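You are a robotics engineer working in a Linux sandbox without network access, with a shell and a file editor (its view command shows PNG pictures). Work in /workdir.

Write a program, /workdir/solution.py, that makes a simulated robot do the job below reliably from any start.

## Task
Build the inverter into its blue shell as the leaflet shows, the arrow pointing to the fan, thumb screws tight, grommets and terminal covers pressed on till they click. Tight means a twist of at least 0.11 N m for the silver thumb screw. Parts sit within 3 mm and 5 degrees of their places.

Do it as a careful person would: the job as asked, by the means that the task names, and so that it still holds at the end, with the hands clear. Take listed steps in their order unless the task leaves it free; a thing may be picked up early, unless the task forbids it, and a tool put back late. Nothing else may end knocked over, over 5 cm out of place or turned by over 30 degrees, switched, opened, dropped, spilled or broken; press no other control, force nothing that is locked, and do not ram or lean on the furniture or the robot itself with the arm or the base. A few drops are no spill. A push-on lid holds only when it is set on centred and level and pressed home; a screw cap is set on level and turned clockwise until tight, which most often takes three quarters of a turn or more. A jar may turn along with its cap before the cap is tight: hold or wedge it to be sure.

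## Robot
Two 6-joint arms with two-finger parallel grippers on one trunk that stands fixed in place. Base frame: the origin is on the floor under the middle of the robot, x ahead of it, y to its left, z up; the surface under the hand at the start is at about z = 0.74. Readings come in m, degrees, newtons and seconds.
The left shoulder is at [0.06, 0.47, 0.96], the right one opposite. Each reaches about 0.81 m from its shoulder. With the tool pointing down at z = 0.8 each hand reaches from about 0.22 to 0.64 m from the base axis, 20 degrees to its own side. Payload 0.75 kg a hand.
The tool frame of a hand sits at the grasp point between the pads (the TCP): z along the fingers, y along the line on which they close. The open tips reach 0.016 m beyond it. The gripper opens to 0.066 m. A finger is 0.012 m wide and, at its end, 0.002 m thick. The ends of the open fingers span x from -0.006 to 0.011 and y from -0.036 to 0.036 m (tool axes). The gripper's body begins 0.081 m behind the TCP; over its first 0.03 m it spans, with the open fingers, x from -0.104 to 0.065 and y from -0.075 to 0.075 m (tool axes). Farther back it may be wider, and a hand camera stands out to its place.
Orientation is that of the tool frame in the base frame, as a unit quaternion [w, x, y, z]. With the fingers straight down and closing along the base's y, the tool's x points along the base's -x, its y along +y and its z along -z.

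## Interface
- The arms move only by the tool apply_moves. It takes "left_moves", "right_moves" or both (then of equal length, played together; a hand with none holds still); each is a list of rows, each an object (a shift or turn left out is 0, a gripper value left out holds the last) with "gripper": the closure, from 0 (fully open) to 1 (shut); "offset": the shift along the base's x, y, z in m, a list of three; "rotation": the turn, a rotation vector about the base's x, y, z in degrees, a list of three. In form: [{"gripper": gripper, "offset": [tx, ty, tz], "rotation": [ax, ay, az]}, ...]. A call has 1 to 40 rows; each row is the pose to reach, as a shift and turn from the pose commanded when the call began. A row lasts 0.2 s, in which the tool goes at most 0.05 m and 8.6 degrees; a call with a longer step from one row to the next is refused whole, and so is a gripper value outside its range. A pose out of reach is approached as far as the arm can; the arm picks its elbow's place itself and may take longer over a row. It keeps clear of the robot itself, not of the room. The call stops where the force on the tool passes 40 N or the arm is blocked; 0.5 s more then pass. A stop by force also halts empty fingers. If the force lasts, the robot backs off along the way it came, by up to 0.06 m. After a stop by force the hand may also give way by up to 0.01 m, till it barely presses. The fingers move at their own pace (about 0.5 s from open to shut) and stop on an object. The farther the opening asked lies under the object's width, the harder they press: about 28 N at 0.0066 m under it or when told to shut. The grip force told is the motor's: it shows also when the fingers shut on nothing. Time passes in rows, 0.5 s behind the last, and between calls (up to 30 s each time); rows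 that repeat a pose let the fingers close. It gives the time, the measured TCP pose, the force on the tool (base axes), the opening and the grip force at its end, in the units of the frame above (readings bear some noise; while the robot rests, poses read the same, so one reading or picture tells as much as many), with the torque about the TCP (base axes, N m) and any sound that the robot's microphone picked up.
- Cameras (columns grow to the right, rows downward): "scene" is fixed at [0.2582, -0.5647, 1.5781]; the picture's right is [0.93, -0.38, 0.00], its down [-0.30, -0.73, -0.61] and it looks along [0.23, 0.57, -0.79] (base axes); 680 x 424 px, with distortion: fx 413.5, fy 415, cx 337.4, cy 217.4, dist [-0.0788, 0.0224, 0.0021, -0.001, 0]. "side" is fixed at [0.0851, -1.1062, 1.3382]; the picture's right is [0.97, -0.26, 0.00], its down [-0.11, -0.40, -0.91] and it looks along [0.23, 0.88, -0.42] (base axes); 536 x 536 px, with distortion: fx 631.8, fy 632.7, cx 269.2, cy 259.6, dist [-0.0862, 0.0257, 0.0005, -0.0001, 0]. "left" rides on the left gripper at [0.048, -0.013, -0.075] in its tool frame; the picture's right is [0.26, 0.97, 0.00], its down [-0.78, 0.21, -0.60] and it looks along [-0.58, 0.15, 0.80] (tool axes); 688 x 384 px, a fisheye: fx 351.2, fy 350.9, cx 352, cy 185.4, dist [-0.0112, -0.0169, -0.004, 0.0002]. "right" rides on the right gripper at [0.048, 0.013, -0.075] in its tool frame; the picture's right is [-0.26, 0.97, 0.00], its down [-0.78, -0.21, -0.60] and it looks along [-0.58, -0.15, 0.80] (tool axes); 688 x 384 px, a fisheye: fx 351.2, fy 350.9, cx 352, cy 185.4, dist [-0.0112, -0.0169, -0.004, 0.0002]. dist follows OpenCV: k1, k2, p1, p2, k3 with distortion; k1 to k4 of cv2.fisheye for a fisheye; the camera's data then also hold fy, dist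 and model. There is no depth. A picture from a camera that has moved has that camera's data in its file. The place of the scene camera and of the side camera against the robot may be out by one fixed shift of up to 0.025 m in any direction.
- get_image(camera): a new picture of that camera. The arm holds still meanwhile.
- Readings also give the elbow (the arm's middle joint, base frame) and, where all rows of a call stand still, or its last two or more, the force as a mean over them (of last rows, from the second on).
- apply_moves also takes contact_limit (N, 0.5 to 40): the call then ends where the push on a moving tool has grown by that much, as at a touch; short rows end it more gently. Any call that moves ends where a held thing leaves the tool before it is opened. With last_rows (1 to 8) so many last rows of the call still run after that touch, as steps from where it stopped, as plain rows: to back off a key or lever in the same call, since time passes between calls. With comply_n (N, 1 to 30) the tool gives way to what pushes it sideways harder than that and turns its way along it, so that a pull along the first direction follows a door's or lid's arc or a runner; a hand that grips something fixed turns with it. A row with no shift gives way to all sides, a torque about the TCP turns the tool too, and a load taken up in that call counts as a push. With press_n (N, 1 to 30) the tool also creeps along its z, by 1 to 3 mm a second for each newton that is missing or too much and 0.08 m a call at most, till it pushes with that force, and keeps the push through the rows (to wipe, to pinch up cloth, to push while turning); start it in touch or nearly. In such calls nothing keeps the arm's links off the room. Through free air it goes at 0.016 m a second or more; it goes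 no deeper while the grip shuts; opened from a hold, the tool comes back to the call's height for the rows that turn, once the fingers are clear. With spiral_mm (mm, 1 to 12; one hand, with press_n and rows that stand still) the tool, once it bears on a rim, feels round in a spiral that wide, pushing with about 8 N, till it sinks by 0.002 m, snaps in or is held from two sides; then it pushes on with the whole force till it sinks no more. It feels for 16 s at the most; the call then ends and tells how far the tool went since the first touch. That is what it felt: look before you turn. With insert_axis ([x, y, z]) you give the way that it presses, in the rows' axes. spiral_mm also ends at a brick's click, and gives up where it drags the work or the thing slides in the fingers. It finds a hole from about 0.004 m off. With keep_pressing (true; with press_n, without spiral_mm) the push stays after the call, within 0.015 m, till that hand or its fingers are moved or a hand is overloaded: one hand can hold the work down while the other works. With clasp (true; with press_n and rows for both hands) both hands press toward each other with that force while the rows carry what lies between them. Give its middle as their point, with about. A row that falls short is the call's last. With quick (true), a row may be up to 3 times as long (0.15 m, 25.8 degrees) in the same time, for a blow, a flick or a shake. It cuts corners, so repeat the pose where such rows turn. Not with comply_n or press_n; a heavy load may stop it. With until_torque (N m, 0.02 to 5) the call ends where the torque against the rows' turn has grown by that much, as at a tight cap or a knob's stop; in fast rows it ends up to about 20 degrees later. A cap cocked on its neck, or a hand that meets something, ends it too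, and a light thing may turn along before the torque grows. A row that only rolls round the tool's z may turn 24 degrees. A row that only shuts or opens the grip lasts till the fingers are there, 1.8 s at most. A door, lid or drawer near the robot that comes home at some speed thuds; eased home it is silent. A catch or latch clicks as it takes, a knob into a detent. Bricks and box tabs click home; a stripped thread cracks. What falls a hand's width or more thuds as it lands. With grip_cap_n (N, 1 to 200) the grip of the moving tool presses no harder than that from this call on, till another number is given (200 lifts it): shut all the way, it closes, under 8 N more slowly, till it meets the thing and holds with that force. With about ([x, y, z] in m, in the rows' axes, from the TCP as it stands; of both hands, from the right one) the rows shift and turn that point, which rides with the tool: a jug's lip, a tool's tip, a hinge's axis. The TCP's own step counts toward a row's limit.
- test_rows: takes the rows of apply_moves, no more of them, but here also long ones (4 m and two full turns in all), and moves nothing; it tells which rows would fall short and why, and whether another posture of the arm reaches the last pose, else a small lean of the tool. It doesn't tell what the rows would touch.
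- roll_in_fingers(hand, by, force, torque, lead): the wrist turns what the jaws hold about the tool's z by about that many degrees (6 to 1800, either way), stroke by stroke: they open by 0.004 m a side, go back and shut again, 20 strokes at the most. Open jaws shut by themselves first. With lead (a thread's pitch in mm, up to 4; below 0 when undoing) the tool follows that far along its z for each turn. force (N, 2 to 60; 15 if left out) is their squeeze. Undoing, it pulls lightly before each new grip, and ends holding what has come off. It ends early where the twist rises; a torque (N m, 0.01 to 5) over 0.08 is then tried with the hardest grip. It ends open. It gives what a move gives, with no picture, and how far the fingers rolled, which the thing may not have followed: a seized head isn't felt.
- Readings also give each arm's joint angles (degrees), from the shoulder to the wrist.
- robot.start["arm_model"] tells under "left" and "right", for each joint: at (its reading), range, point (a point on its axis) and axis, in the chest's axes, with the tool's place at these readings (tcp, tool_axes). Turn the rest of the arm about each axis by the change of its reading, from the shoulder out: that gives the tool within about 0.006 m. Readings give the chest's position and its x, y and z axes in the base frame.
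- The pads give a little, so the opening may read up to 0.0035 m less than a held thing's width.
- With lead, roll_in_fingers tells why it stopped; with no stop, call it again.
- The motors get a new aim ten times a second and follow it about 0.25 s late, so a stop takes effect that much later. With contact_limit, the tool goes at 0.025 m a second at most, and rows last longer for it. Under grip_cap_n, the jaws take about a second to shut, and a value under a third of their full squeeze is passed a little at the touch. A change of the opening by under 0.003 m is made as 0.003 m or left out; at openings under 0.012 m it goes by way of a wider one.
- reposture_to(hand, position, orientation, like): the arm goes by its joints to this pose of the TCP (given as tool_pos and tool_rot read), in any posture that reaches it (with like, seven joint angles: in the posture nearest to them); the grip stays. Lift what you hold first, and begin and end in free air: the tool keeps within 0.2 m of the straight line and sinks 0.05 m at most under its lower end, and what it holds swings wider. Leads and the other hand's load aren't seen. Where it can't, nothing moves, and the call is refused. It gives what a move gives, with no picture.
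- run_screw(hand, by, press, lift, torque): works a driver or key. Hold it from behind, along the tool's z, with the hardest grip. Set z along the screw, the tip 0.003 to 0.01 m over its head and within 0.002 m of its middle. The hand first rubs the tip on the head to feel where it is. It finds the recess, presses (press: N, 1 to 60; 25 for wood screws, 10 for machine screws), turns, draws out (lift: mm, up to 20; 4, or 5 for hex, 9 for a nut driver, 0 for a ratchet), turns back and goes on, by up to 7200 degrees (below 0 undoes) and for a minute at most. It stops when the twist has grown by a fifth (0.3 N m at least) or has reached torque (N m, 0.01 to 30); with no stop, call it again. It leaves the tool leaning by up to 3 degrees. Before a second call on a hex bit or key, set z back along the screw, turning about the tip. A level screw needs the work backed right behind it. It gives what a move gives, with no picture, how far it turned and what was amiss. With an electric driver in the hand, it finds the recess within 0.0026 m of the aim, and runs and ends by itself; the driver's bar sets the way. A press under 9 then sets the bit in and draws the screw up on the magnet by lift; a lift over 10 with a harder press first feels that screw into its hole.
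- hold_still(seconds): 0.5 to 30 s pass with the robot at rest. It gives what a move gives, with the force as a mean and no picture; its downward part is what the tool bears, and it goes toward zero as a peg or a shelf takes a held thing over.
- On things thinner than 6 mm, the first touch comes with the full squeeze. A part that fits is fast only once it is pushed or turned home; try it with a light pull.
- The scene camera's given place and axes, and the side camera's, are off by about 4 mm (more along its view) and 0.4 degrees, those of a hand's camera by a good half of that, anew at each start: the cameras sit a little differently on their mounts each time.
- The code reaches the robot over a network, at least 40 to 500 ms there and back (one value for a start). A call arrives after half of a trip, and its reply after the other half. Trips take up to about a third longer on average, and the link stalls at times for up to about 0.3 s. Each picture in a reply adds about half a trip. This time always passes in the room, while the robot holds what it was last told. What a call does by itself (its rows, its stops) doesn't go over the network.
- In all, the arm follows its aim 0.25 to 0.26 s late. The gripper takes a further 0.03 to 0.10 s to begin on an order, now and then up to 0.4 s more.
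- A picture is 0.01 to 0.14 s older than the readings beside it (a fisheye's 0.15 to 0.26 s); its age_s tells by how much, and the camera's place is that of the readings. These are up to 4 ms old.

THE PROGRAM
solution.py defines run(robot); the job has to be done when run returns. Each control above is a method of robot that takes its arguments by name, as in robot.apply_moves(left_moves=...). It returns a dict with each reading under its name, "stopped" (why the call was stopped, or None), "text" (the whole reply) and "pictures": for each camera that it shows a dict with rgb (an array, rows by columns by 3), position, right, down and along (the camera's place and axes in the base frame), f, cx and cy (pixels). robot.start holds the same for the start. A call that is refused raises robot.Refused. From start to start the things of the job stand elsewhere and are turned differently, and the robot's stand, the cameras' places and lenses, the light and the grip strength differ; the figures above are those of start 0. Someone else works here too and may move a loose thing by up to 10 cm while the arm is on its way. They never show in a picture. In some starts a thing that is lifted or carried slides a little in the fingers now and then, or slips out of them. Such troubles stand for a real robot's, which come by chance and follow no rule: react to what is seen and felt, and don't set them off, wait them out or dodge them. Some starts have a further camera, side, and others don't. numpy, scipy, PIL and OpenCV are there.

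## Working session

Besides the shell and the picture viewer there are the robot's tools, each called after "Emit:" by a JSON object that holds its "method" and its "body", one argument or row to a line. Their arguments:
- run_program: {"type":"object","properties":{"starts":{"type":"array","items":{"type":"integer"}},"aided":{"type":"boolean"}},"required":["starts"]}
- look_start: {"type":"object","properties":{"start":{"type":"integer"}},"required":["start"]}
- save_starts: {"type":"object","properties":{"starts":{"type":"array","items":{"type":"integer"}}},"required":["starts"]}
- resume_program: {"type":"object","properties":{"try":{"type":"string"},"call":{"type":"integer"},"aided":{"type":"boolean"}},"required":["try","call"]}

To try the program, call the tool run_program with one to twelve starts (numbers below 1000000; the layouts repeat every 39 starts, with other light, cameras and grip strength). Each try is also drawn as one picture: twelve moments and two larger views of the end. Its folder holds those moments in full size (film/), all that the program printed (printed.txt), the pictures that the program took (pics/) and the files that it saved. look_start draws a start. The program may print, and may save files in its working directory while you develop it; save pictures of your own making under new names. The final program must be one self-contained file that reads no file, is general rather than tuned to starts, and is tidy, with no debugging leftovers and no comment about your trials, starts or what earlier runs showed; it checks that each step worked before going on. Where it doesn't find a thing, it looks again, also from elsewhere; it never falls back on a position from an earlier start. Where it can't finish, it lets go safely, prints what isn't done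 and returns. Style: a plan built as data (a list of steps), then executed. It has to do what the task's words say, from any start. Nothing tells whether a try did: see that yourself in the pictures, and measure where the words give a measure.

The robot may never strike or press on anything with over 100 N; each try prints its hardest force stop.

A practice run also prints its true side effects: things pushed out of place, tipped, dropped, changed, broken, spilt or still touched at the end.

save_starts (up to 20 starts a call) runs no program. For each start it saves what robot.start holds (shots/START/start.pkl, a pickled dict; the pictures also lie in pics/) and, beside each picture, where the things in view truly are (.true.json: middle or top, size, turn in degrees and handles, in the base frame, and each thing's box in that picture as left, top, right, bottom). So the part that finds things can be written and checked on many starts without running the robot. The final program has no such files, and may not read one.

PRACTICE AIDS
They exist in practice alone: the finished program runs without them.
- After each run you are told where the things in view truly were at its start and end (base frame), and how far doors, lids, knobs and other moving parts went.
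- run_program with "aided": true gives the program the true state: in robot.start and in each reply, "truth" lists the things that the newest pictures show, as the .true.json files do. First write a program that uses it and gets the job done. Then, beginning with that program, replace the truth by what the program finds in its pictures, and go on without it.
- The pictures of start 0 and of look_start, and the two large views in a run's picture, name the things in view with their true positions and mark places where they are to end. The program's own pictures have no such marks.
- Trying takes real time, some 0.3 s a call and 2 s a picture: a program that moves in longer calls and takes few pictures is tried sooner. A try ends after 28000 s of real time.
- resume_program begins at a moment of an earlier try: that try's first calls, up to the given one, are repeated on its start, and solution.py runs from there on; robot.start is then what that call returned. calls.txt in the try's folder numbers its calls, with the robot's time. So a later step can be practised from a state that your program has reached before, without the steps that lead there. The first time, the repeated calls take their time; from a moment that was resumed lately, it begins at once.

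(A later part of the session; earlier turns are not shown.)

```bash
cd /workdir; cat src/a_geom.py src/b_model.py src/c_view.py src/d_fit.py
```

```text
import itertools
from collections import namedtuple
from functools import cache, cached_property

import cv2
import numpy as np
from scipy.linalg import block_diag
from scipy.spatial import ConvexHull
from scipy.spatial.transform import Rotation

MM = 0.001
TABLE = 0.74
X, Y, Z = np.eye(3)


# ---------------------------------------------------------------- poses (4 x 4 matrices)

def pose(p=(0, 0, 0), R=None):
    T = np.eye(4)
    T[:3, 3] = p
    if R is not None:
        T[:3, :3] = R
    return T


def shift(x=0.0, y=0.0, z=0.0):
    return pose((x, y, z))


def turn(axis, degrees):
    a = np.radians(degrees)
    K = skew(axis)
    return pose(R=np.eye(3) + np.sin(a) * K + (1 - np.cos(a)) * K @ K)


def skew(v):
    return np.array([[0, -v[2], v[1]], [v[2], 0, -v[0]], [-v[1], v[0], 0]], float)


def inv(T):
    return pose(-T[:3, :3].T @ T[:3, 3], T[:3, :3].T)


def apply(T, points):
    return np.asarray(points, float) @ T[:3, :3].T + T[:3, 3]


def twist(T):
    """A pose as six numbers: its shift and its rotation vector (radians)."""
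    return np.r_[T[:3, 3], cv2.Rodrigues(np.ascontiguousarray(T[:3, :3]))[0].ravel()]


def untwist(v):
    return pose(v[:3], cv2.Rodrigues(np.array(v[3:], float))[0])


def unit(v):
    return v / (np.linalg.norm(v, axis=-1, keepdims=True) + 1e-12)


def norm(v):
    return float(np.linalg.norm(v))


def angle_between(a, b):
    return float(np.degrees(np.arccos(np.clip(unit(a) @ unit(b), -1, 1))))


def gap_between(A, B):
    """How far apart two poses are, in metres and degrees."""
    v = twist(inv(A) @ B)
    return norm(v[:3]), np.degrees(norm(v[3:]))


def heading(v):
    return float(np.degrees(np.arctan2(v[1], v[0])))


def wrap(degrees):
    return (degrees + 180.0) % 360.0 - 180.0


def flat(x, y, yaw=0.0, z=TABLE):
    return shift(x, y, z) @ turn(Z, yaw)


def blend(A, B, t):
    """The pose a fraction t of the way from A to B."""
    return A @ untwist(t * twist(inv(A) @ B))


def adjoint(T):
    """Turns a twist in a frame into the same twist as seen from where that frame has the pose T."""
    return np.block([[T[:3, :3], skew(T[:3, 3]) @ T[:3, :3]], [np.zeros((3, 3)), T[:3, :3]]])


def doubt(mm, degrees):
    """A covariance of a twist from its spreads along and about the three axes."""
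    return np.diag(np.r_[np.ones(3) * mm * MM, np.radians(np.ones(3) * degrees)] ** 2)


def carried(T, covariance):
    return adjoint(T) @ covariance @ adjoint(T).T


# ---------------------------------------------------------------- shapes of things

class Solid:
    """A convex piece of one paint. Edges flatter than `crease` show only in outline."""

    def __init__(self, corners, paint, crease=35, drawn=True):
        self.corners = np.array(corners, float) * MM
        self.paint, self.drawn = paint, drawn
        hull = ConvexHull(self.corners)
        eq = hull.equations
        self.planes = eq[np.unique(eq.round(6), axis=0, return_index=True)[1]]
        self.edges = []
        for i, (face, around) in enumerate(zip(hull.simplices, hull.neighbors)):
            for k, j in enumerate(around):
                bend = eq[i, :3] @ eq[j, :3]
                if j > i and bend < 0.99999:
                    a, b = self.corners[np.delete(face, k)]
                    self.edges.append((a, b, eq[i, :3], eq[j, :3], bend < np.cos(np.radians(crease))))


def box(x, y, z, paint, **more):
    return Solid(list(itertools.product(x, y, z)), paint, **more)


def lathe(centre, profile, paint, axis=2, sides=24, **more):
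    """A turned piece: `profile` lists (place along the axis, radius) in mm."""
    a = np.arange(sides) * 2 * np.pi / sides
    rings = [np.c_[r * np.cos(a), r * np.sin(a), np.full(sides, h)] for h, r in profile]
    return Solid(np.roll(np.vstack(rings), axis + 1, axis=1) + centre, paint, **more)


class Shape:
    """A thing made of solids, with points sampled along its edges."""

    def __init__(self, solids, spacing=2.0):
        self.solids, self.spacing = solids, spacing * MM
        self.planes = np.vstack([s.planes for s in solids])
        self.first = np.cumsum([0] + [len(s.planes) for s in solids[:-1]])
        self.paints = np.array([s.paint for s in solids] + [""])
        self.corners = np.vstack([s.corners for s in solids])
        self.low, self.high = self.corners.min(axis=0), self.corners.max(axis=0)
        self.middle, self.radius = (self.low + self.high) / 2, norm(self.high - self.low) / 2

    def depth(self, points):
        """Roughly the distance of each point from the shape; below zero inside it."""
        d = points @ self.planes[:, :3].T + self.planes[:, 3]
        return np.maximum.reduceat(d, self.first, axis=1).min(axis=1)

    def cast(self, eye, rays):
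        """For each ray from the eye: how far it gets, the solid it meets (-1 for none), the normal there."""
        height = (self.planes[:, :3] @ eye + self.planes[:, 3]).astype(np.float32)
        slope = rays.astype(np.float32) @ self.planes[:, :3].T.astype(np.float32)
        slope[np.abs(slope) < 1e-9] = 1e-9
        t = -height / slope
        enter = np.maximum.reduceat(np.where(slope < 0, t, 0), self.first, axis=1)
        leave = np.minimum.reduceat(np.where(slope > 0, t, np.inf), self.first, axis=1)
        enter[enter >= leave] = np.inf
        far = enter.min(axis=1)
        face = np.abs(t - np.minimum(far, 9.0)[:, None]).argmin(axis=1)
        return far, np.where(np.isfinite(far), enter.argmin(axis=1), -1), self.planes[face, :3]

    @cached_property
    def probes(self):
        """Points along all edges, for telling how near the shape comes to another."""
        step = min(3 * self.spacing, self.radius / 2)
        points = np.vstack([np.linspace(a, b, int(norm(b - a) / step) + 2) for s in self.solids for a, b, *_ in s.edges])
        return points[np.unique((points / (step / 3)).round(), axis=0, return_index=True)[1]]

    @cached_property
    def samples(self):
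        rows = []
        for k, solid in enumerate(self.solids):
            for a, b, n1, n2, sharp in solid.edges if solid.drawn else ():
                count = max(1, round(norm(b - a) / self.spacing))
                for t in (np.arange(count) + 0.5) / count:
                    rows.append(np.r_[a + t * (b - a), unit(b - a), n1, n2, sharp, k])
        return np.array(rows)

    def outline(self, eye):
        """The edge samples that can be seen from the eye: their rows in `samples`."""
        s = self.samples
        rays = s[:, :3] - eye
        front1, front2 = (rays * s[:, 6:9]).sum(1) < 0, (rays * s[:, 9:12]).sum(1) < 0
        index = np.flatnonzero(np.where(s[:, 12] > 0, front1 | front2, front1 ^ front2))
        length = np.linalg.norm(rays[index], axis=1)
        return index[self.cast(eye, rays[index] / length[:, None])[0] > length - 0.3 * MM]


def separation(a, at_a, b, at_b, far):
    """Roughly the distance between two shapes at two poses, told up to `far`."""
    nearest = far
    if norm(apply(at_a, a.middle) - apply(at_b, b.middle)) < a.radius + b.radius + far:
        for one, other, T in ((a, b, inv(at_b) @ at_a), (b, a, inv(at_a) @ at_b)):
            P = apply(T, one.probes)
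            P = P[((P > other.low - far) & (P < other.high + far)).all(axis=1)]
            if len(P):
                nearest = min(nearest, other.depth(P).min())
    return nearest


# ---------------------------------------------------------------- pictures

class View:
    """A picture with its lens; `T` is the camera's pose in the base frame."""

    def __init__(self, picture, T=None):
        self.rgb = picture["rgb"]
        self.f = np.array([picture["f"], picture.get("fy", picture["f"])])
        self.c = np.array([picture["cx"], picture["cy"]])
        self.dist = np.array(picture.get("dist", np.zeros(5)), float)
        self.fisheye = picture.get("model") == "fisheye"
        self.size = np.array(self.rgb.shape[1::-1])
        axes = np.c_[picture["right"], picture["down"], picture["along"]]
        self.T = pose(picture["position"], Rotation.from_matrix(axes).as_matrix()) if T is None else T
        self.clear = np.ones(self.rgb.shape[:2], np.uint8)

    def pixels(self, P):
        """Where points given in the camera's frame fall in the picture."""
        k = self.dist
        if self.fisheye:
            r = np.hypot(P[..., 0], P[..., 1]) + 1e-12
            t = np.arctan2(r, P[..., 2])
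            u = np.minimum(t, 1.25) ** 2
            bent = t * (1 + u * (k[0] + u * (k[1] + u * (k[2] + u * k[3]))))
            return P[..., :2] * (bent / r)[..., None] * self.f + self.c
        x, y = np.moveaxis(P[..., :2] / np.maximum(P[..., 2:], 1e-3), -1, 0)
        u = np.minimum(x * x + y * y, 1.5)
        g = 1 + u * (k[0] + u * (k[1] + u * k[4]))
        bent = np.stack([x * g + 2 * k[2] * x * y + k[3] * (u + 2 * x * x),
                         y * g + 2 * k[3] * x * y + k[2] * (u + 2 * y * y)], -1)
        return bent * self.f + self.c

    def rays(self, uv):
        """Unit rays in the camera's frame through pixels."""
        K = np.array([[self.f[0], 0, self.c[0]], [0, self.f[1], self.c[1]], [0, 0, 1]])
        undo = cv2.fisheye.undistortPoints if self.fisheye else cv2.undistortPoints
        xy = undo(np.array(uv, float).reshape(-1, 1, 2), K, self.dist).reshape(-1, 2)
        return unit(np.c_[xy, np.ones(len(xy))])

    def project(self, points):
        return self.pixels(apply(inv(self.T), points))

    def on_level(self, uv, z):
        """Where the rays through pixels meet the level z."""
        rays = self.rays(uv) @ self.T[:3, :3].T
        return self.T[:3, 3] + rays * ((z - self.T[2, 3]) / np.minimum(rays[:, 2:], -1e-3))

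    def sample(self, image, uv):
        uv = np.asarray(uv, np.float32)
        uv = uv if uv.ndim == 3 else uv[None]
        return cv2.remap(image, uv[..., 0], uv[..., 1], cv2.INTER_LINEAR)

    @cached_property
    def colour(self):
        """The picture, smoothed and scaled so that the grey bench is about (1, 1, 1)."""
        image = cv2.GaussianBlur(self.rgb.astype(np.float32), (0, 0), 0.7)
        some = image[::4, ::4].reshape(-1, 3)
        bright = some.mean(axis=1)
        grey = (np.ptp(some, axis=1) < 0.22 * bright) & (bright > 0.55 * np.percentile(bright, 85))
        return image / (np.median(some[grey], axis=0) if grey.sum() > 50 else np.float32(140))

    def mask(self, paint, least=0.4):
        return ((likeness(paint, self.colour) > least) & (self.clear > 0)).astype(np.uint8)


# Each paint: its hue (degrees) and how far that may be off, its range of saturation, its range of brightness.
PAINTS = {
    "blue": (221, 12, (0.42, 1.0), (0.12, 9.0)),
    "yellow": (52, 13, (0.35, 1.0), (0.55, 9.0)),
    "brass": (42, 12, (0.2, 1.0), (0.15, 9.0)),
    "wood": (30, 8, (0.38, 1.0), (0.15, 9.0)),
    "red": (356, 12, (0.50, 1.0), (0.30, 9.0)),
    "pink": (342, 14, (0.17, 0.62), (0.65, 9.0)),
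    "green": (140, 32, (0.28, 1.0), (0.10, 9.0)),
    "pale": (66, 26, (0.08, 0.30), (0.75, 9.0)),
    "silver": (0, 180, (0.0, 0.30), (0.3, 9.0)),
    "white": (0, 180, (0.0, 0.20), (1.05, 9.0)),
    "copper": (26, 8, (0.40, 1.0), (0.3, 9.0)),
    "black": (0, 180, (0.0, 0.42), (0.0, 0.52)),
    "any": (0, 180, (0.0, 1.0), (0.0, 9.0)),
}


def likeness(paint, colour):
    """How well colours (last axis) suit a paint, from 0 to 1."""
    hue, spread, saturation, brightness = PAINTS[paint]
    h, s, v = np.moveaxis(cv2.cvtColor(np.ascontiguousarray(colour, np.float32), cv2.COLOR_RGB2HSV), -1, 0)

    def ramp(x):
        return np.clip(0.5 + x, 0, 1)

    return (ramp((1.5 * spread - np.abs(wrap(h - hue))) / spread)
            * ramp((s - saturation[0]) / (0.5 * saturation[0]) if saturation[0] else 1) * ramp((saturation[1] - s) / 0.15 if saturation[1] < 1 else 1)
            * ramp((v - brightness[0]) / (0.5 * brightness[0]) if brightness[0] else 1) * ramp((brightness[1] - v) / 0.3))


# ---------------------------------------------------------------- fitting a shape to a picture

Edges = namedtuple("Edges", "index points normals targets weights bold")
Fit = namedtuple("Fit", "T cover seen spread")


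def find_edges(view, shape, seen_as, reach, hidden_by=()):
    """Search `reach` pixels to both sides of each visible edge sample for that edge in the picture.

    `seen_as` is the shape's pose in the camera's frame; `hidden_by` lists other (shape, pose) pairs there.
    """
    eye = inv(seen_as)[:3, 3]
    index = shape.outline(eye)
    P = apply(seen_as, shape.samples[index, :3])
    uv = view.pixels(P)
    along = view.pixels(P + 0.1 * MM * shape.samples[index, 3:6] @ seen_as[:3, :3].T) - uv
    normals = unit(along[:, ::-1] * (1, -1))
    keep = (P[:, 2] > 0.01) & ((uv > 3) & (uv < view.size - 4)).all(axis=1)
    if keep.any():
        keep[keep] = view.sample(view.clear, uv[keep])[0] > 0
    for other, T in hidden_by:
        keep &= other.cast(inv(T)[:3, 3], unit(P) @ T[:3, :3])[0] > np.linalg.norm(P, axis=1) - MM
    index, uv, normals = index[keep], uv[keep], normals[keep]
    if not len(index):
        return Edges(index, np.zeros((0, 3)), normals, uv, np.zeros(0), np.zeros(0, bool))

    (far_a, a, face_a), (far_b, b, face_b) = (
        shape.cast(eye, view.rays(uv + side * normals) @ seen_as[:3, :3]) for side in (-1.5, 1.5))
    paint_a, paint_b = shape.paints[a], shape.paints[b]
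    bold = paint_a != paint_b
    creased = (a >= 0) & ((face_a * face_b).sum(axis=1) < 0.85) & (reach <= 2)
    keep = bold | creased
    index, uv, normals, paint_a, paint_b, bold = (x[keep] for x in (index, uv, normals, paint_a, paint_b, bold))
    if not len(index):
        return Edges(index, np.zeros((0, 3)), normals, uv, np.zeros(0), bold)

    steps = np.arange(-reach - 2, reach + 3)
    line = uv[:, None] + steps[:, None] * normals[:, None]
    colour = view.sample(view.colour, line)
    clear = view.sample(view.clear, line) > 0
    change = np.linalg.norm(colour[:, 2:] - colour[:, :-2], axis=2)
    before, here, after = change[:, :-2], change[:, 1:-1], change[:, 2:]
    score = np.tanh(here / 0.12) * ((here >= before) & (here > after) & clear[:, :-4] & clear[:, 4:])
    for paint in set(paint_a[bold]) | set(paint_b[bold]):
        if paint:
            like = likeness(paint, colour)
            for own, other, inner, outer in ((paint_a, paint_b, like[:, :-4], like[:, 4:]),
                                             (paint_b, paint_a, like[:, 4:], like[:, :-4])):
                rows = bold & (own == paint)
                score[rows] *= inner[rows]
                rows &= other == ""
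                score[rows] *= 1 - 0.85 * outer[rows]
    best = (score * np.exp(-0.5 * (steps[2:-2] / (reach + 0.5)) ** 2)).argmax(axis=1)
    pick = np.arange(len(index)), best
    fine = 0.5 * (after[pick] - before[pick]) / np.maximum(2 * here[pick] - before[pick] - after[pick], 1e-6)
    targets = uv + (steps[2:-2][best] + np.clip(fine, -0.5, 0.5))[:, None] * normals
    weights = np.where(score[pick] > 0.12, score[pick], 0) * np.where(bold, 1.0, 0.3)
    return Edges(index, shape.samples[index, :3], normals, targets, weights, bold)


def edge_misfit(view, seen_as, edges):
    """How far each edge lies off in pixels, and how that changes with a twist of the shape."""
    P = apply(seen_as, edges.points)
    uv = view.pixels(P)
    pull = np.stack([((view.pixels(P + 1e-5 * axis) - uv) * edges.normals).sum(axis=1)
                     for axis in seen_as[:3, :3].T], axis=1) / 1e-5
    return ((edges.targets - uv) * edges.normals).sum(axis=1), np.c_[pull, np.cross(edges.points, pull)]


def fit_shape(view, shape, guess, spread, reaches=(14, 10, 6, 4, 2, 2), hidden_by=(), start=None):
    """Fit a shape's pose (base frame) to a picture, given a guess and its covariance in the shape's frame."""
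    to_camera = inv(view.T)
    hidden_by = [(other, to_camera @ T) for other, T in hidden_by]
    expected = to_camera @ guess
    seen_as = expected if start is None else to_camera @ start
    prior = information = np.linalg.inv(spread)
    cover = seen = 0
    for reach in reaches:
        edges = find_edges(view, shape, seen_as, reach, hidden_by)
        seen = int(edges.bold.sum())
        if (edges.weights > 0).sum() < 6:
            return Fit(view.T @ seen_as, 0.0, seen, spread)
        for scale in (max(0.5, reach / 2), max(0.5, reach / 4), max(0.5, reach / 6)):
            miss, J = edge_misfit(view, seen_as, edges)
            w = edges.weights / (1 + (miss / scale) ** 2) ** 2 / (1 + scale ** 2)
            information = prior + J.T @ (w[:, None] * J)
            step = np.linalg.solve(information, J.T @ (w * miss) - prior @ twist(inv(expected) @ seen_as))
            seen_as = seen_as @ untwist(step)
        cover = float(((np.abs(miss) < max(1.0, reach / 3)) & (edges.weights > 0) & edges.bold).sum()) / max(seen, 1)
    return Fit(view.T @ seen_as, cover, seen, np.linalg.inv(information))
```

```bash
cd /workdir; cat src/e_parts.py src/f_arm.py src/g_world.py
```

```text
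# ---------------------------------------------------------------- the hand (tool frame, mm)

def both(make):
    return [make(1), make(-1)]


def finger(side, gap, drawn=True):
    corners = [(9, 0, 16), (-0.9, 0, 16), (9, 1.8, 16), (-0.9, 1.8, 16),
               (20, 4.9, -40), (-19.7, 4.9, -40), (21.6, 21, -40), (-5, 21, -40)]
    return Solid([(x, side * (gap / 2 + y), z) for x, y, z in corners], "black", crease=179, drawn=drawn)


def knuckle(side, gap):
    y = side * (gap / 2 + np.array([6.0, 25.0]))
    root = [(x, side * (gap / 2 + b), z) for x, b, z in
            [(20, 4.9, -38), (-19.5, 4.7, -38), (21.6, 20.6, -38), (-5, 21, -38),
             (23, 6, -55), (-26, 6, -55), (23, 27, -55), (-8, 27, -55),
             (24, 7, -81), (-26, 8, -81), (24, 33, -81), (-8, 33, -81)]]
    return [Solid(root, "black", drawn=False),
            lathe((23, 0, -54), [(y[0], 8.5), (y[1], 9.8)], "black", axis=1, sides=12, drawn=False)]


@cache
def fingers(gap):
    """The two fingers at an opening in mm."""
    return Shape([finger(1, gap), finger(-1, gap)] + knuckle(1, gap) + knuckle(-1, gap), 1.0)


HAND_BODY = Shape([box((-35, 35), (-80, 80), (-115, -76), "black"), box((25, 70), (-30, 30), (-105, -65), "black"),
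                   box((-110, -30), (-30, 30), (-145, -88), "black"), box((-48, 48), (-45, 45), (-245, -115), "black")], 5.0)
DECK = Shape([box((-100, 200), (-700, 700), (780, 842), "black")], 10.0)


# ---------------------------------------------------------------- the parts (own frames, mm)

CORNERS = list(itertools.product((1, -1), repeat=2))


def lower_shell():
    """Origin under the middle; the arrow lies on the flange at -y and points to -x."""
    solids = [box((-118, 118), (-46, 46), (0, 2), "blue"), box((-48.1, 8.3), (-68.1, -51.8), (8.5, 8.6), "yellow")]
    for a in (1, -1):
        solids += [box((-118, 118), (a * 43, a * 46), (0, 29.6), "blue"), box((-95, 95), (a * 46, a * 72), (0, 8.5), "blue"),
                   box((-85, 85), (a * 36.2, a * 43), (0, 4.9), "blue"), box((a * 85, a * 87.7), (-43, 43), (0, 10.1), "blue")]
    for a, b in CORNERS:
        solids += [lathe((a * 101, b * 37.5, 0), [(2, 4.27), (59, 4.27)], "brass", sides=12),
                   lathe((a * 101, b * 37.5, 0), [(59, 2.0), (59.1, 2.0)], "black", sides=12),
                   lathe((a * 70, b * 61, 0), [(8.5, 4.0), (8.6, 4.0)], "black", sides=12),
                   box((a * 115.5, a * 118), (b * 39.9, b * 43), (0, 29.6), "blue"),
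                   box((a * 107.7, a * 110.3), (b * 39.9, b * 43), (0, 29.6), "blue")]
    return Shape(solids, 2.0)


def upper_shell():
    solids = [box((-118, 118), (-46, 46), (28.9, 30.9), "blue")]
    solids += [box((-118, 118), (a * 43, a * 46), (0, 28.9), "blue") for a in (1, -1)]
    solids += [box((-73, 73), (y - 0.8, y + 0.8), (30.9, 42), "blue") for y in (-20, -12, -4, 4, 12, 20)]
    solids += [lathe((a * 101, b * 37.5, 0), [(30.9, 2.6), (31, 2.6)], "any", sides=12) for a, b in CORNERS]
    return Shape(solids, 2.0)


def fan_end():
    """Origin in the middle of the plate's lower edge; +y is inward, the red terminal at +x."""
    solids = [box((-42.5, 42.5), (-1, 1), (0, 55), "black"), box((-19.4, 19.4), (1, 14.4), (5, 42.3), "black"),
              lathe((0, 0, 22), [(-2.2, 18), (-1, 18)], "any", axis=1, sides=12, drawn=False)]
    for x, paint in ((27.1, "red"), (-27.1, "black")):
        solids += [lathe((x, 0, 42), [(-1, 7.1), (-22.5, 6.8), (-24, 5.3)], paint, axis=1, sides=16, crease=60),
                   lathe((x, 0, 42), [(1, 4.3), (8.8, 4.3)], "brass", axis=1, sides=8, crease=60)]
    return Shape(solids, 1.5)


def outlet_end():
    """Origin in the middle of the plate's lower edge; +y is inward."""
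    return Shape([box((-42.5, 42.5), (-1, 1), (0, 55), "black"), box((-33.1, 20.1), (-5.5, -1), (2.7, 49.1), "black"),
                  box((-30.8, -9.4), (1, 18.6), (5.3, 45.9), "black"), box((-3.7, 17.6), (1, 18.6), (5.3, 45.9), "black"),
                  box((22.6, 30), (-4.4, -1), (28.5, 45.4), "red"), box((22.1, 30.5), (1, 5.9), (28.5, 45.4), "black")], 1.5)


def circuit_board():
    """Origin on the bench under the middle; the heat sink is at -x, +y."""
    solids = [box((-84, 84), (-41.1, 41.1), (1.5, 3.1), "green"), box((-54.9, 10.9), (18.85, 40.8), (27.3, 47.5), "white"),
              box((-54.9, 10.9), (18.85, 22), (3.1, 27.3), "white", drawn=False),
              box((-44.4, -0.7), (-10.3, 4), (47.1, 47.4), "yellow"), box((-44.1, -1), (-10.3, 4), (3.1, 47.1), "black", drawn=False),
              box((-44.4, -44.1), (-10.3, 4), (7, 47.4), "yellow"), box((-1, -0.7), (-10.3, 4), (7, 47.4), "yellow"),
              box((-35.4, -9.7), (-17.3, 12), (10, 39.4), "any", drawn=False), box((16, 74), (-41, -36), (3.1, 22), "any", drawn=False),
              lathe((74.5, -15.7, 21.9), [(-7.4, 14.2), (-3.4, 18.2), (3.4, 18.2), (7.4, 14.2)], "copper", axis=0, sides=14, crease=90),
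              box((55.7, 78.9), (5, 13.8), (3.1, 23.4), "red")]
    for x, y, radius, top in ((4, -31.1, 7, 38.3), (-66.3, -17.5, 5.7, 29.5), (-66.3, -0.2, 5.7, 29.5)):
        solids += [lathe((x, y, 0), [(3.1, radius + 0.6), (top - 0.1, radius + 0.6)], "black", sides=12, drawn=False),
                   lathe((x, y, 0), [(top - 0.1, radius), (top, radius)], "white", sides=12)]
    return Shape(solids, 2.0)


def liner():
    return Shape([box((-83.5, 83.5), (-34, 34), (0, 1), "pale")]
                 + [box((-83.5, 83.5), (a * 33.2, a * 34), (1, 4), "pale") for a in (1, -1)], 2.0)


def pad():
    return Shape([box((-30, 30), (-10, 10), (-1.5, 1.5), "pink")], 1.5)


def grommet():
    """Origin in the middle of the head, the peg along -z. So it is with the screw and the covers."""
    return Shape([lathe((0, 0, 0), [(-4.3, 7.5), (4.3, 7.5)], "black"), lathe((0, 0, 0), [(-12.7, 3.6), (-4.3, 3.6)], "black", sides=12),
                  lathe((0, 0, 0), [(4.3, 3.05), (4.5, 3.05)], "brass", sides=16)], 1.0)


def screw():
    return Shape([lathe((0, 0, 0), [(-4.5, 7.4), (4.5, 7.4)], "silver"), lathe((0, 0, 0), [(-7.5, 3.5), (-4.5, 3.5)], "silver", sides=12),
                  lathe((0, 0, 0), [(-17.5, 1.5), (-7.5, 1.5)], "silver", sides=12)], 0.7)


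def cover(paint):
    return Shape([lathe((0, 0, 0), [(-9.5, 9.4), (9.5, 9.4)], paint)], 1.0)


# ---------------------------------------------------------------- what else is on the bench

def strip():
    """The wooden strip along x, with four small holes and four large ones."""
    return Shape([box((-136, 136), (-13, 13), (0, 14), "wood")]
                 + [lathe((x, 0, 0), [(14, r), (14.1, r)], "any", sides=12) for x, r in STRIP_HOLES], 3.0)


STRIP_HOLES = [(x, 4.5 if x > 0 else 2.5) for x in range(-119, 120, 34)]


def rack():
    """The rack in which the two ends stand, along x, at y = 37.5 and -37.5."""
    return Shape([box((-48, 48), (-67, 67), (0, 3), "wood")]
                 + [box((a * 40.5, a * 46), (b * 32.5, b * 42.5), (3, 16), "wood") for a, b in CORNERS], 3.0)


def stand():
    """The stand of the liner (at y = -35) and the pad (at y = 50)."""
    return Shape([box((-50, 50), (-70, 70), (0, 3), "wood"), box((-44, 44), (-55, -15), (3, 15), "wood", drawn=False)]
                 + [box((a * 12, a * 20), (44, 56), (3, 16), "wood") for a in (1, -1)], 3.0)


def leaflet():
    """Origin in the middle of its foot; it leans back towards +x."""
    return Shape([Solid([(x + t, y, z) for x, z in ((0, 0), (150, 260)) for t in (0, 3) for y in (-215, 215)], "white"),
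                  Solid([(x, y, z) for x, z in ((5, 0), (150, 250), (170, 0)) for y in (-200, 200)], "any", drawn=False)], 6.0)


# ---------------------------------------------------------------- the arms

UPPER_ARM, FOREARM, WRIST = np.hypot(0.3, 0.06), 0.3, 0.2
CROOK = np.degrees(np.arctan2(0.06, 0.3))
JOINT_RANGE = np.array([[-60, -90, 14, -150, 8, -163], [120, 66, 165, 150, 118, 163]])
POINTING_DOWN = turn(Y, 180)


class Chain:
    """The geometry of one arm. Joints are in degrees: waist, shoulder, elbow, forearm roll, pitch, roll."""

    def __init__(self, side):
        self.sense = 1 if side == "right" else -1
        self.shoulder = np.array([0.06, -0.47 * self.sense, 0.96])

    def links(self, q):
        """The frames just after each joint, and last the tool's."""
        frames = [pose(self.shoulder) @ turn(Z, self.sense * q[0])]
        for length, axis, angle in ((0, Y, q[1] + CROOK), (UPPER_ARM, Y, q[2] - CROOK), (FOREARM, Z, self.sense * q[3]),
                                    (0, Y, q[4]), (0, Z, self.sense * q[5]), (WRIST, Z, 0)):
            frames.append(frames[-1] @ shift(z=length) @ turn(axis, angle))
        return frames

    def forward(self, q):
        return self.links(q)[-1]

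    def jacobian(self, q):
        """The tool's shift (m) and turn (radians) in base axes for each degree of each joint."""
        *frames, tool = self.links(q)
        axes = np.array([T[:3, 1] if k in (1, 2, 4) else self.sense * T[:3, 2] for k, T in enumerate(frames)])
        arms = tool[:3, 3] - np.array([T[:3, 3] for T in frames])
        return np.radians(np.c_[np.cross(axes, arms), axes].T)

    def solutions(self, T):
        """Both wrist postures that give the tool this pose, whatever the joints' ranges."""
        x, y, z = T[:3, 3] - WRIST * T[:3, 2] - self.shoulder
        span = np.sqrt(x * x + y * y + z * z)
        if not 0.1 < span < UPPER_ARM + FOREARM:
            return []
        waist = np.degrees(np.arctan2(y, x))
        shoulder = np.degrees(np.arctan2(np.hypot(x, y), z)
                              - np.arccos((UPPER_ARM ** 2 + span ** 2 - FOREARM ** 2) / (2 * UPPER_ARM * span))) - CROOK
        elbow = 180 + CROOK - np.degrees(np.arccos((UPPER_ARM ** 2 + FOREARM ** 2 - span ** 2) / (2 * UPPER_ARM * FOREARM)))
        R = (turn(Z, waist) @ turn(Y, shoulder + elbow))[:3, :3].T @ T[:3, :3]
        swing, pitch, roll = np.degrees([np.arctan2(R[1, 2], R[0, 2]), np.arccos(np.clip(R[2, 2], -1, 1)), np.arctan2(R[2, 1], -R[2, 0])])
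        return [np.array([self.sense * waist, shoulder, elbow, self.sense * wrap(swing + flip), sign * pitch, self.sense * wrap(roll + flip)])
                for flip, sign in ((0, 1), (180, -1))]

    def inverse(self, T, like):
        """The joints for a pose that are nearest to `like`, or None where they would be out of range."""
        q = min(self.solutions(T), key=lambda q: np.abs(wrap(q - like)).sum(), default=None)
        return q if q is not None and in_range(q) else None


def in_range(q):
    return bool(((q >= JOINT_RANGE[0]) & (q <= JOINT_RANGE[1])).all())


def lag(chain, q):
    """By how many degrees weight leaves each joint off its aim, and by how many friction holds it back."""
    _, shoulder, elbow, wrist, _, _, tool = (np.hypot(*(T[:2, 3] - chain.shoulder[:2])) for T in chain.links(q))
    upper, fore, hand = elbow - shoulder, wrist - elbow, tool - wrist
    return (np.array([0, 0.27 + 3.15 * upper + 2.25 * fore + 0.6 * hand, 1.3 * fore - 0.1, 0, 0, 0]),
            np.array([0.19, 0.6 + 1.7 * upper + 0.95 * fore + 0.6 * hand, 0.38 + 0.35 * fore, 0.29, 0.32, 0.27]))


# ---------------------------------------------------------------- what is known of where things are

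class Belief:
    """The joint covariance of the errors of all frames (an extended Kalman filter)."""

    def __init__(self):
        self.frames, self.P = [], np.zeros((0, 0))

    def learn(self, slope, before, change, after):
        """Take in that a twist with this slope and the covariance `before` was found to be `change`, within `after`."""
        gain = self.P @ slope.T @ np.linalg.inv(before)
        self.P = self.P - gain @ (before - after) @ gain.T
        self.P = (self.P + self.P.T) / 2
        for frame, step in zip(self.frames, (gain @ change).reshape(-1, 6)):
            frame.correct(step)


class Frame:
    """An uncertain pose `T` in a parent frame, or in the base frame. Its error is a twist in its own axes."""

    def __init__(self, belief, parent, T, spread):
        self.belief, self.parent, self.T = belief, parent, T
        self.slot = slice(len(belief.P), len(belief.P) + 6)
        belief.frames.append(self)
        belief.P = block_diag(belief.P, spread)

    @property
    def pose(self):
        return self.parent.pose @ self.T if self.parent else self.T

    def slope(self, against=None):
        """How the errors of all frames show in this one's pose, or in its pose against another frame."""
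        H = adjoint(inv(self.T)) @ self.parent.slope() if self.parent else np.zeros((6, len(self.belief.P)))
        H[:, self.slot] += np.eye(6)
        return H - adjoint(inv(self.pose) @ against.pose) @ against.slope() if against else H

    def spread(self, against=None):
        H = self.slope(against)
        return H @ self.belief.P @ H.T

    def correct(self, step):
        self.T = self.T @ untwist(step)

    def loosen(self, spread, kept=1.0):
        """Let the frame have moved by `spread`, keeping only a share of its earlier error."""
        P = self.belief.P
        P[self.slot] *= kept
        P[:, self.slot] *= kept
        P[self.slot, self.slot] += spread

    def put(self, parent, T, spread):
        self.parent, self.T = parent, T
        self.loosen(spread, 0.0)

    def attach(self, parent):
        """From now on ride with another frame."""
        A = np.eye(len(self.belief.P))
        A[self.slot] = self.slope(parent)
        self.belief.P = A @ self.belief.P @ A.T
        self.T = inv(parent.pose) @ self.pose if parent else self.pose
        self.parent = parent


class Joints(Frame):
    """The tool's pose by the joints' readings `q`, each of which is off by an unknown `offset`."""

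    def __init__(self, belief, chain, q):
        super().__init__(belief, None, None, np.diag(np.array([1.0, 0.5, 0.7, 2.5, 1.2, 2.5]) ** 2))
        self.chain, self.q, self.offset = chain, q, np.zeros(6)

    @property
    def pose(self):
        return self.chain.forward(self.q + self.offset)

    def slope(self, against=None):
        H = np.zeros((6, len(self.belief.P)))
        H[:, self.slot] = adjoint(pose(R=self.pose[:3, :3].T)) @ self.chain.jacobian(self.q + self.offset)
        return H

    def correct(self, step):
        self.offset = self.offset + step


class Thing(Frame):
    def __init__(self, belief, name, shape):
        super().__init__(belief, None, shift(z=-1), doubt(0, 0))
        self.name, self.shape = name, shape

    def level_doubt(self, mm, degrees):
        """A covariance in the thing's own axes from spreads along and about the base's axes."""
        return carried(pose(R=self.pose[:3, :3].T), doubt(mm, degrees))

    def rest_at(self, T, mm=10.0, degrees=8.0):
        """Take the thing to stand about here, level and at a known height."""
        self.parent, self.T = None, T
        self.put(None, T, self.level_doubt([mm, mm, 0.3], [0.15, 0.15, degrees]))


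def measure(view, frame, shape, hidden_by=(), least=0.4, floor=doubt(0.15, 0.12)):
    """Fit a shape where its frame is believed to be, and learn from the fit if that is a good one.

    Returns the fit, and whether it was believed.
    """
    view.T = view.frame.pose
    guess, slope = frame.pose, frame.slope(view.frame)
    spread = slope @ frame.belief.P @ slope.T + floor
    points = shape.corners[::max(1, len(shape.corners) // 24)]
    sway = np.sqrt([np.trace(carried(shift(*-p), spread)[:3, :3]) for p in points])
    pixels = np.median(sway * view.f[0] / np.linalg.norm(apply(guess, points) - view.T[:3, 3], axis=1))
    reaches = [r for r in (40, 28, 20, 14, 10) if r < 2.5 * pixels] + [6, 4, 2, 2]
    fit = fit_shape(view, shape, guess, spread, reaches, hidden_by)
    change = twist(inv(guess) @ fit.T)
    believed = fit.cover >= least and fit.seen >= 12 and change @ np.linalg.solve(spread, change) < 30
    if believed:
        frame.belief.learn(slope, spread, change, fit.spread)
        view.T = view.frame.pose
    return fit, believed
```

```bash
cd /workdir; cat src/h_arm.py src/i_cell.py
```

```text
# ---------------------------------------------------------------- driving an arm

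STIFFNESS = np.array([2.4, 4.6, 4.0, 0.7, 2.3, 0.15])  # N m for each degree
FINGER_TRAVEL = 66.0


class Trouble(Exception):
    """Something went otherwise than planned."""


class Arm:
    """One arm. `q` is where its joints are read, `aim` where they were told to go, `tool` where the fingers truly are."""

    def __init__(self, robot, side, belief):
        self.robot, self.side, self.chain = robot, side, Chain(side)
        self.joints = Joints(belief, self.chain, np.delete(robot.start[side + "_joint angles"], 2))
        self.tool = Frame(belief, self.joints, np.eye(4), doubt(0.8, 0.3))
        self.read(robot.start)
        mount = inv(self.chain.forward(self.q)) @ View(robot.start["pictures"][side]).T
        self.camera = Frame(belief, self.tool, mount, doubt([2.5, 2.5, 4.0], 0.25))
        self.aim, self.bias, self.aim_known = self.q.copy(), np.zeros(6), False
        self.load = None

    @property
    def q(self):
        return self.joints.q

    def read(self, reply):
        self.reply = reply
        self.gap = reply[self.side + "_finger_gap"] / MM
        self.force = np.array(reply[self.side + "_contact_force"])
        w, x, y, z = reply[self.side + "_tool_rot"]
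        self.note(pose(reply[self.side + "_tool_pos"], Rotation.from_quat([x, y, z, w]).as_matrix()),
                  np.delete(reply[self.side + "_joint angles"], 2))

    def note(self, T, q):
        """Take in the tool's pose as read. What the offsets leave unexplained fades as the posture changes."""
        for _ in range(2):
            J = self.chain.jacobian(q) / np.array([1e-4] * 3 + [1e-3] * 3)[:, None]
            now = self.chain.forward(q)
            miss = np.r_[(T - now)[:3, 3] / 1e-4, now[:3, :3] @ twist(inv(now) @ T)[3:] / 1e-3]
            q = q + np.linalg.solve(J.T @ J + np.eye(6) / 0.1 ** 2, J.T @ miss)
        moved = norm((q - self.q) * (1, 1, 1, 0.5, 0.5, 0.3))
        kept = np.exp(-moved / 40)
        self.tool.T = untwist(kept * twist(self.tool.T))
        self.tool.loosen((1 - kept ** 2) * doubt(0.9, 0.35) + min(1.0, moved) * doubt(0.12, 0.05), kept)
        self.joints.q = q

    def joints_for(self, T, like=None):
        """The readings at which the fingers truly have the pose T, or None."""
        q = self.chain.inverse(T @ inv(self.tool.T), (self.q if like is None else like) + self.joints.offset)
        return None if q is None else q - self.joints.offset

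    def pose_at(self, q):
        return self.chain.forward(q + self.joints.offset) @ self.tool.T

    # ---- moving

    def strain(self):
        """How much of each joint's friction is taken up now, from -1 to 1."""
        sag, friction = lag(self.chain, self.q)
        return np.clip((self.aim + sag + self.bias - self.q) / friction, -1, 1)

    def aims_for(self, path):
        """The aims that take the joints along a path against weight and friction."""
        aims, q, strain = [], self.q, self.strain()
        for goal in path:
            strain, q = np.clip(strain + (goal - q) / 0.12, -1, 1), goal
            sag, friction = lag(self.chain, goal)
            aims.append(goal - sag - self.bias + friction * strain)
        return aims

    def rows_for(self, aims):
        first, rows = self.chain.forward(self.aim), []
        for T in map(self.chain.forward, aims):
            rows.append({"offset": (T - first)[:3, 3].tolist(), "rotation": np.degrees(twist(T @ inv(first))[3:]).tolist()})
        return rows

    def play(self, aims, gap=None, **options):
        """Send joint aims as rows, splitting those that are too long. Returns why the call was stopped, if it was."""
        steps = []
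        for a, b in zip([self.aim] + list(aims), aims):
            metres, degrees = gap_between(self.chain.forward(a), self.chain.forward(b))
            steps += list(np.linspace(a, b, 2 + int(max(metres / 0.046, degrees / 8.0)))[1:])
        while steps:
            now, steps = steps[:40], steps[40:]
            rows = self.rows_for(now)
            if gap is not None:
                rows = [dict(row, gripper=float(np.clip(1 - gap / FINGER_TRAVEL, 0, 1))) for row in rows]
            self.read(self.robot.apply_moves(**{self.side + "_moves": rows}, **options))
            self.aim = np.array(now[-1])
            if self.reply["stopped"]:
                self.lose_aim()
                return self.reply["stopped"]
        return None

    def lose_aim(self):
        self.aim, self.aim_known = self.q - lag(self.chain, self.q)[0] - self.bias, False

    def steer(self, path, gap=None, free=True):
        """Take the joints along a path. In free air, what they fall short by is allowed for from then on."""
        start = self.q
        stopped = self.play(self.aims_for(list(path) + [path[-1]]), gap)
        if free and not stopped:
            late = path[-1] - ([start] + list(path))[len(path) // 2]
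            sure = (np.abs(late) > 0.3) & (late * (path[-1] - start) > 0)
            miss = self.q - path[-1]
            self.bias += np.where(sure, np.where(np.abs(miss) > 0.4, 0.8, 0.35) * miss, 0)
        return stopped

    def line(self, goal, pace=0.025):
        """Joints along the straight line to a pose, slowing towards its end. None where the line leaves the reach."""
        start = self.tool.pose
        metres, degrees = gap_between(start, goal)
        whole = left = max(metres, degrees * 4 * MM, 0.1 * MM)
        path = [self.q]
        while left > 0 and path[-1] is not None:
            left = max(0.0, left - np.clip(0.45 * left, 0.8 * MM, pace))
            path.append(self.joints_for(blend(start, goal, 1 - left / whole), path[-1]))
        return None if path[-1] is None else path[1:]

    def glide(self, goal, gap=None, pace=0.025, free=True):
        path = self.line(goal, pace)
        if path is None:
            raise Trouble("a move is out of the %s arm's reach" % self.side)
        return self.steer(path, gap, free)

    def nudge(self, goal, point, slack=(0.25, 0.25, 0.4), lean=0.7):
        """Bring a point of the tool (tool axes) nearer to its goal, moving as few joints as will do.

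        `slack` is the miss (mm, base axes) and `lean` the turn (degrees) that count alike. Returns False if none moved.
        """
        now = self.tool.pose
        J = adjoint(shift(*-(now[:3, :3] @ point))) @ self.chain.jacobian(self.q + self.joints.offset)
        scale = np.r_[np.array(slack) * MM, np.radians(np.ones(3) * lean)]
        J, miss = J / scale[:, None], np.r_[apply(goal, point) - apply(now, point), twist(goal @ inv(now))[3:]] / scale
        best, strain = (miss @ miss - 1, np.zeros(6)), self.strain()
        for moving in itertools.product((0, 1), repeat=6):
            A = J * moving
            step = np.linalg.solve(A.T @ A + np.eye(6), A.T @ miss)
            jitter = np.where(step * strain > 0.6 * np.abs(step), 0.06, 0.12)
            cost = norm(miss - A @ step) ** 2 + step @ step + ((A * jitter) ** 2).sum()
            best = min(best, (cost, step), key=lambda pair: pair[0])
        step = best[1]
        if step.any():
            strain = np.where(step != 0, np.sign(step), strain)
            sag, friction = lag(self.chain, self.q)
            taken = np.where(step != 0, self.q - sag - self.bias + friction * strain, self.aim)
            count = int(np.clip(np.abs(step).max() / 0.1, 2, 6))
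            self.play([taken + step * t for t in np.linspace(0, 1, count + 1)])
        return bool(step.any())

    def swing_to(self, q):
        """Go to joints through free air by an absolute order, after which the aim is known."""
        sag, friction = lag(self.chain, q)
        aim = q - sag - self.bias + friction * np.clip((q - self.q) / 0.5, -1, 1)
        T = self.chain.forward(aim)
        x, y, z, w = Rotation.from_matrix(T[:3, :3]).as_quat()
        self.read(self.robot.reposture_to(hand=self.side, position=T[:3, 3].tolist(), orientation=[w, x, y, z],
                                          like=np.insert(aim, 2, 0).tolist()))
        self.aim, self.aim_known = aim, True

    def grip(self, gap, **options):
        """Open or shut the fingers to a gap in mm."""
        self.play([self.aim] * 2, gap, **options)

    def yielding(self, force, point):
        """By how many degrees the aims must lead the joints for a force (base axes) at a point of the tool (tool axes)."""
        J = np.degrees(self.chain.jacobian(self.q + self.joints.offset))
        return J.T @ np.r_[force, np.cross(self.tool.pose[:3, :3] @ point, force)] / STIFFNESS

    # ---- seeing

    def take(self, picture):
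        """A picture of this hand's camera, placed as well as is known, with the fingers masked."""
        view = View(picture)
        view.frame, view.T = self.camera, self.camera.pose
        width, height = view.size
        rays = view.rays(np.stack(np.meshgrid(np.arange(1, width, 3), np.arange(1, height, 3)), -1))
        own = self.camera.T
        hidden = (fingers(round(self.gap * 2) / 2).cast(own[:3, 3], rays @ own[:3, :3].T)[1] >= 0) | (rays[:, 2] < 0.5)
        hidden = cv2.resize(hidden.reshape((height + 1) // 3, -1).astype(np.uint8), (width, height), interpolation=cv2.INTER_NEAREST)
        view.clear = 1 - cv2.dilate(hidden, np.ones((5, 5), np.uint8))
        return view

    def look(self):
        return self.take(self.robot.get_image(camera=self.side)["pictures"][self.side])

    def sight_fingers(self, picture):
        """Find how the camera sits on the hand from the open fingers in its picture."""
        view = View(picture, self.camera.pose)
        view.frame = self.camera
        return measure(view, self.tool, fingers(round(self.gap * 2) / 2), floor=doubt(0.1, 0.1), least=0.3)


# ---------------------------------------------------------------- the robot at its bench

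PINCH = np.array([4, 0, 16]) * MM  # the middle of the fingertips' ends, in the tool frame
EASY = np.array([30, 10, 80, 0, 80, 0])


def pointing(arm, p, tilt=0.0, roll=0.0):
    """A tool pose at p, pointing down and leaning away from the arm's shoulder."""
    return pose(p) @ turn(Z, heading(np.array(p) - arm.chain.shoulder)) @ turn(Y, -tilt) @ POINTING_DOWN @ turn(Z, roll)


class Cell:
    """The arms, the things, and the ways of the hands between them."""

    def __init__(self, robot):
        self.robot, self.belief, self.things = robot, Belief(), []
        self.arms = [Arm(robot, side, self.belief) for side in ("left", "right")]

    def add(self, name, shape):
        self.things.append(Thing(self.belief, name, shape))
        return self.things[-1]

    def observe(self, arm):
        """Take a picture and measure all things near the hand in it. Returns it with the fits that were believed."""
        view = arm.look()
        eye = view.T[:3, 3]
        near = [t for t in self.things if norm(apply(t.pose, t.shape.middle) - eye) < 0.3 + t.shape.radius]
        view.fits, view.missed = {}, {}
        for thing in sorted(near, key=lambda t: (t is not arm.load, -t.shape.radius)):
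            middle = apply(thing.pose, thing.shape.middle)
            if angle_between(middle - eye, view.T[:3, 2]) < 60 + np.degrees(thing.shape.radius / norm(middle - eye)):
                fit, believed = measure(view, thing, thing.shape, self.screening(thing, eye))
                (view.fits if believed else view.missed)[thing] = fit
        return view

    def screening(self, thing, eye):
        """The things that may stand between the eye and this one."""
        ray = apply(thing.pose, thing.shape.middle) - eye
        screens = []
        for other in self.things:
            to = apply(other.pose, other.shape.middle) - eye
            if other is not thing and norm(to - ray * np.clip(to @ ray / (ray @ ray), 0, 1)) < other.shape.radius + thing.shape.radius:
                screens.append((other.shape, other.pose))
        return screens

    def scenery(self, without=()):
        """The shapes and poses of all that a hand may run into."""
        return [(t.shape, t.pose) for t in self.things if t not in without] + [(DECK, np.eye(4))]

    def route(self, arm, goal, gap):
        """Joints by which the hand and its load get to a goal through free air."""
        scenery = self.scenery([arm.load])
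        load = [(arm.load.shape, arm.load.T)] if arm.load else []
        pieces = hand(max(gap, arm.gap)) + load

        def room_at(q):
            return room(pieces, arm.pose_at(q), scenery, 0.02)

        def raised(q, height):
            T = arm.pose_at(q)
            inward = unit((arm.chain.shoulder - T[:3, 3]) * (1, 1, 0))
            tries = (arm.joints_for(pose(height * (Z + k * inward)) @ T, q) for k in (0, 0.4, 0.8, -0.6))
            return next((r for r in tries if r is not None and room_at(r) > min(0.012, room_at(q))), q)

        start, best = arm.q, (-1.0, None)
        ends = room_at(start), room_at(goal)
        tops = [arm.pose_at(q)[2, 3] for q in (start, goal)]
        for level, via in [(z, []) for z in (0, 0.83, 0.86, 0.89, 0.93, 0.98)] + [(z, [EASY]) for z in (0.9, 1.0)]:
            stops = [raised(q, level - z) if level > z + 0.01 else q for q, z in zip((start, goal), tops)]
            path = spaced(arm, [start, stops[0]] + [np.r_[(start + goal)[0] / 2, q[1:3] - 15, q[3:5], (start + goal)[5] / 2] for q in via]
                          + [stops[1], goal])
            worst = 1.0
            for k, q in enumerate(path[:-1]):
                need = min(0.015, ends[0] + 0.002 * k, ends[1] + 0.002 * (len(path) - 2 - k)) - MM
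                worst = min(worst, room_at(q) - need)
                if worst < best[0]:
                    break
            if worst >= 0:
                return path
            best = max(best, (worst, path), key=lambda pair: pair[0])
        if best[0] < -0.008:
            raise Trouble("the %s hand has no free way" % arm.side)
        return best[1]

    def travel(self, arm, goal, gap=None):
        """Take a hand to joints, round all that is known to be in the way."""
        for other in self.arms:
            if other is not arm and other.load is None:
                self.park(other)
        if not arm.aim_known:
            arm.swing_to(arm.q)
        stopped = arm.steer(self.route(arm, goal, gap or arm.gap), gap)
        if stopped:
            raise Trouble("the %s hand was stopped on its way: %s" % (arm.side, stopped))

    def park(self, arm):
        home = arm.joints_for(pointing(arm, (0.33, -0.43 * arm.chain.sense, 0.98)), EASY)
        if np.abs(arm.q - home)[:5].max() > 5:
            if not arm.aim_known:
                arm.swing_to(arm.q)
            arm.steer(self.route(arm, np.r_[home[:5], arm.q[5] / 2], arm.gap))


def hand(gap):
    return [(fingers(round(gap)), np.eye(4)), (HAND_BODY, np.eye(4))]


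def room(pieces, T, scenery, far=0.01):
    """How far the pieces (shapes and their poses in a frame at T) keep from the scenery and the bench top, up to `far`."""
    for shape, own in pieces:
        at = T @ own
        far = min(far, apply(at, shape.corners)[:, 2].min() - TABLE)
        for other, there in scenery:
            if far < -0.01:
                return far
            far = min(far, separation(shape, at, other, there, max(far, 0.0)))
    return far


def spaced(arm, stops):
    """Joints in steps of one row along straight runs between the stops, easing off at both ends."""
    stops = np.array(stops)
    fine = np.vstack([np.linspace(a, b, 8, endpoint=False) for a, b in zip(stops, stops[1:])] + [stops[-1]])
    poses = [arm.chain.forward(q) for q in fine]
    rows = np.cumsum([0] + [max(np.divide(gap_between(a, b), (0.035, 7.0))) + 1e-6 for a, b in zip(poses, poses[1:])])
    marks = np.r_[np.linspace(0, rows[-1], int(rows[-1]) + 2)[1:]]
    last = marks[-1] - (marks[-2] if len(marks) > 1 else 0)
    marks = np.r_[marks[0] / 3, marks[:-1], marks[-1] - last * np.array([0.45, 0.15, 0])]
    return list(np.array([np.interp(marks, rows, column) for column in fine.T]).T)
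```

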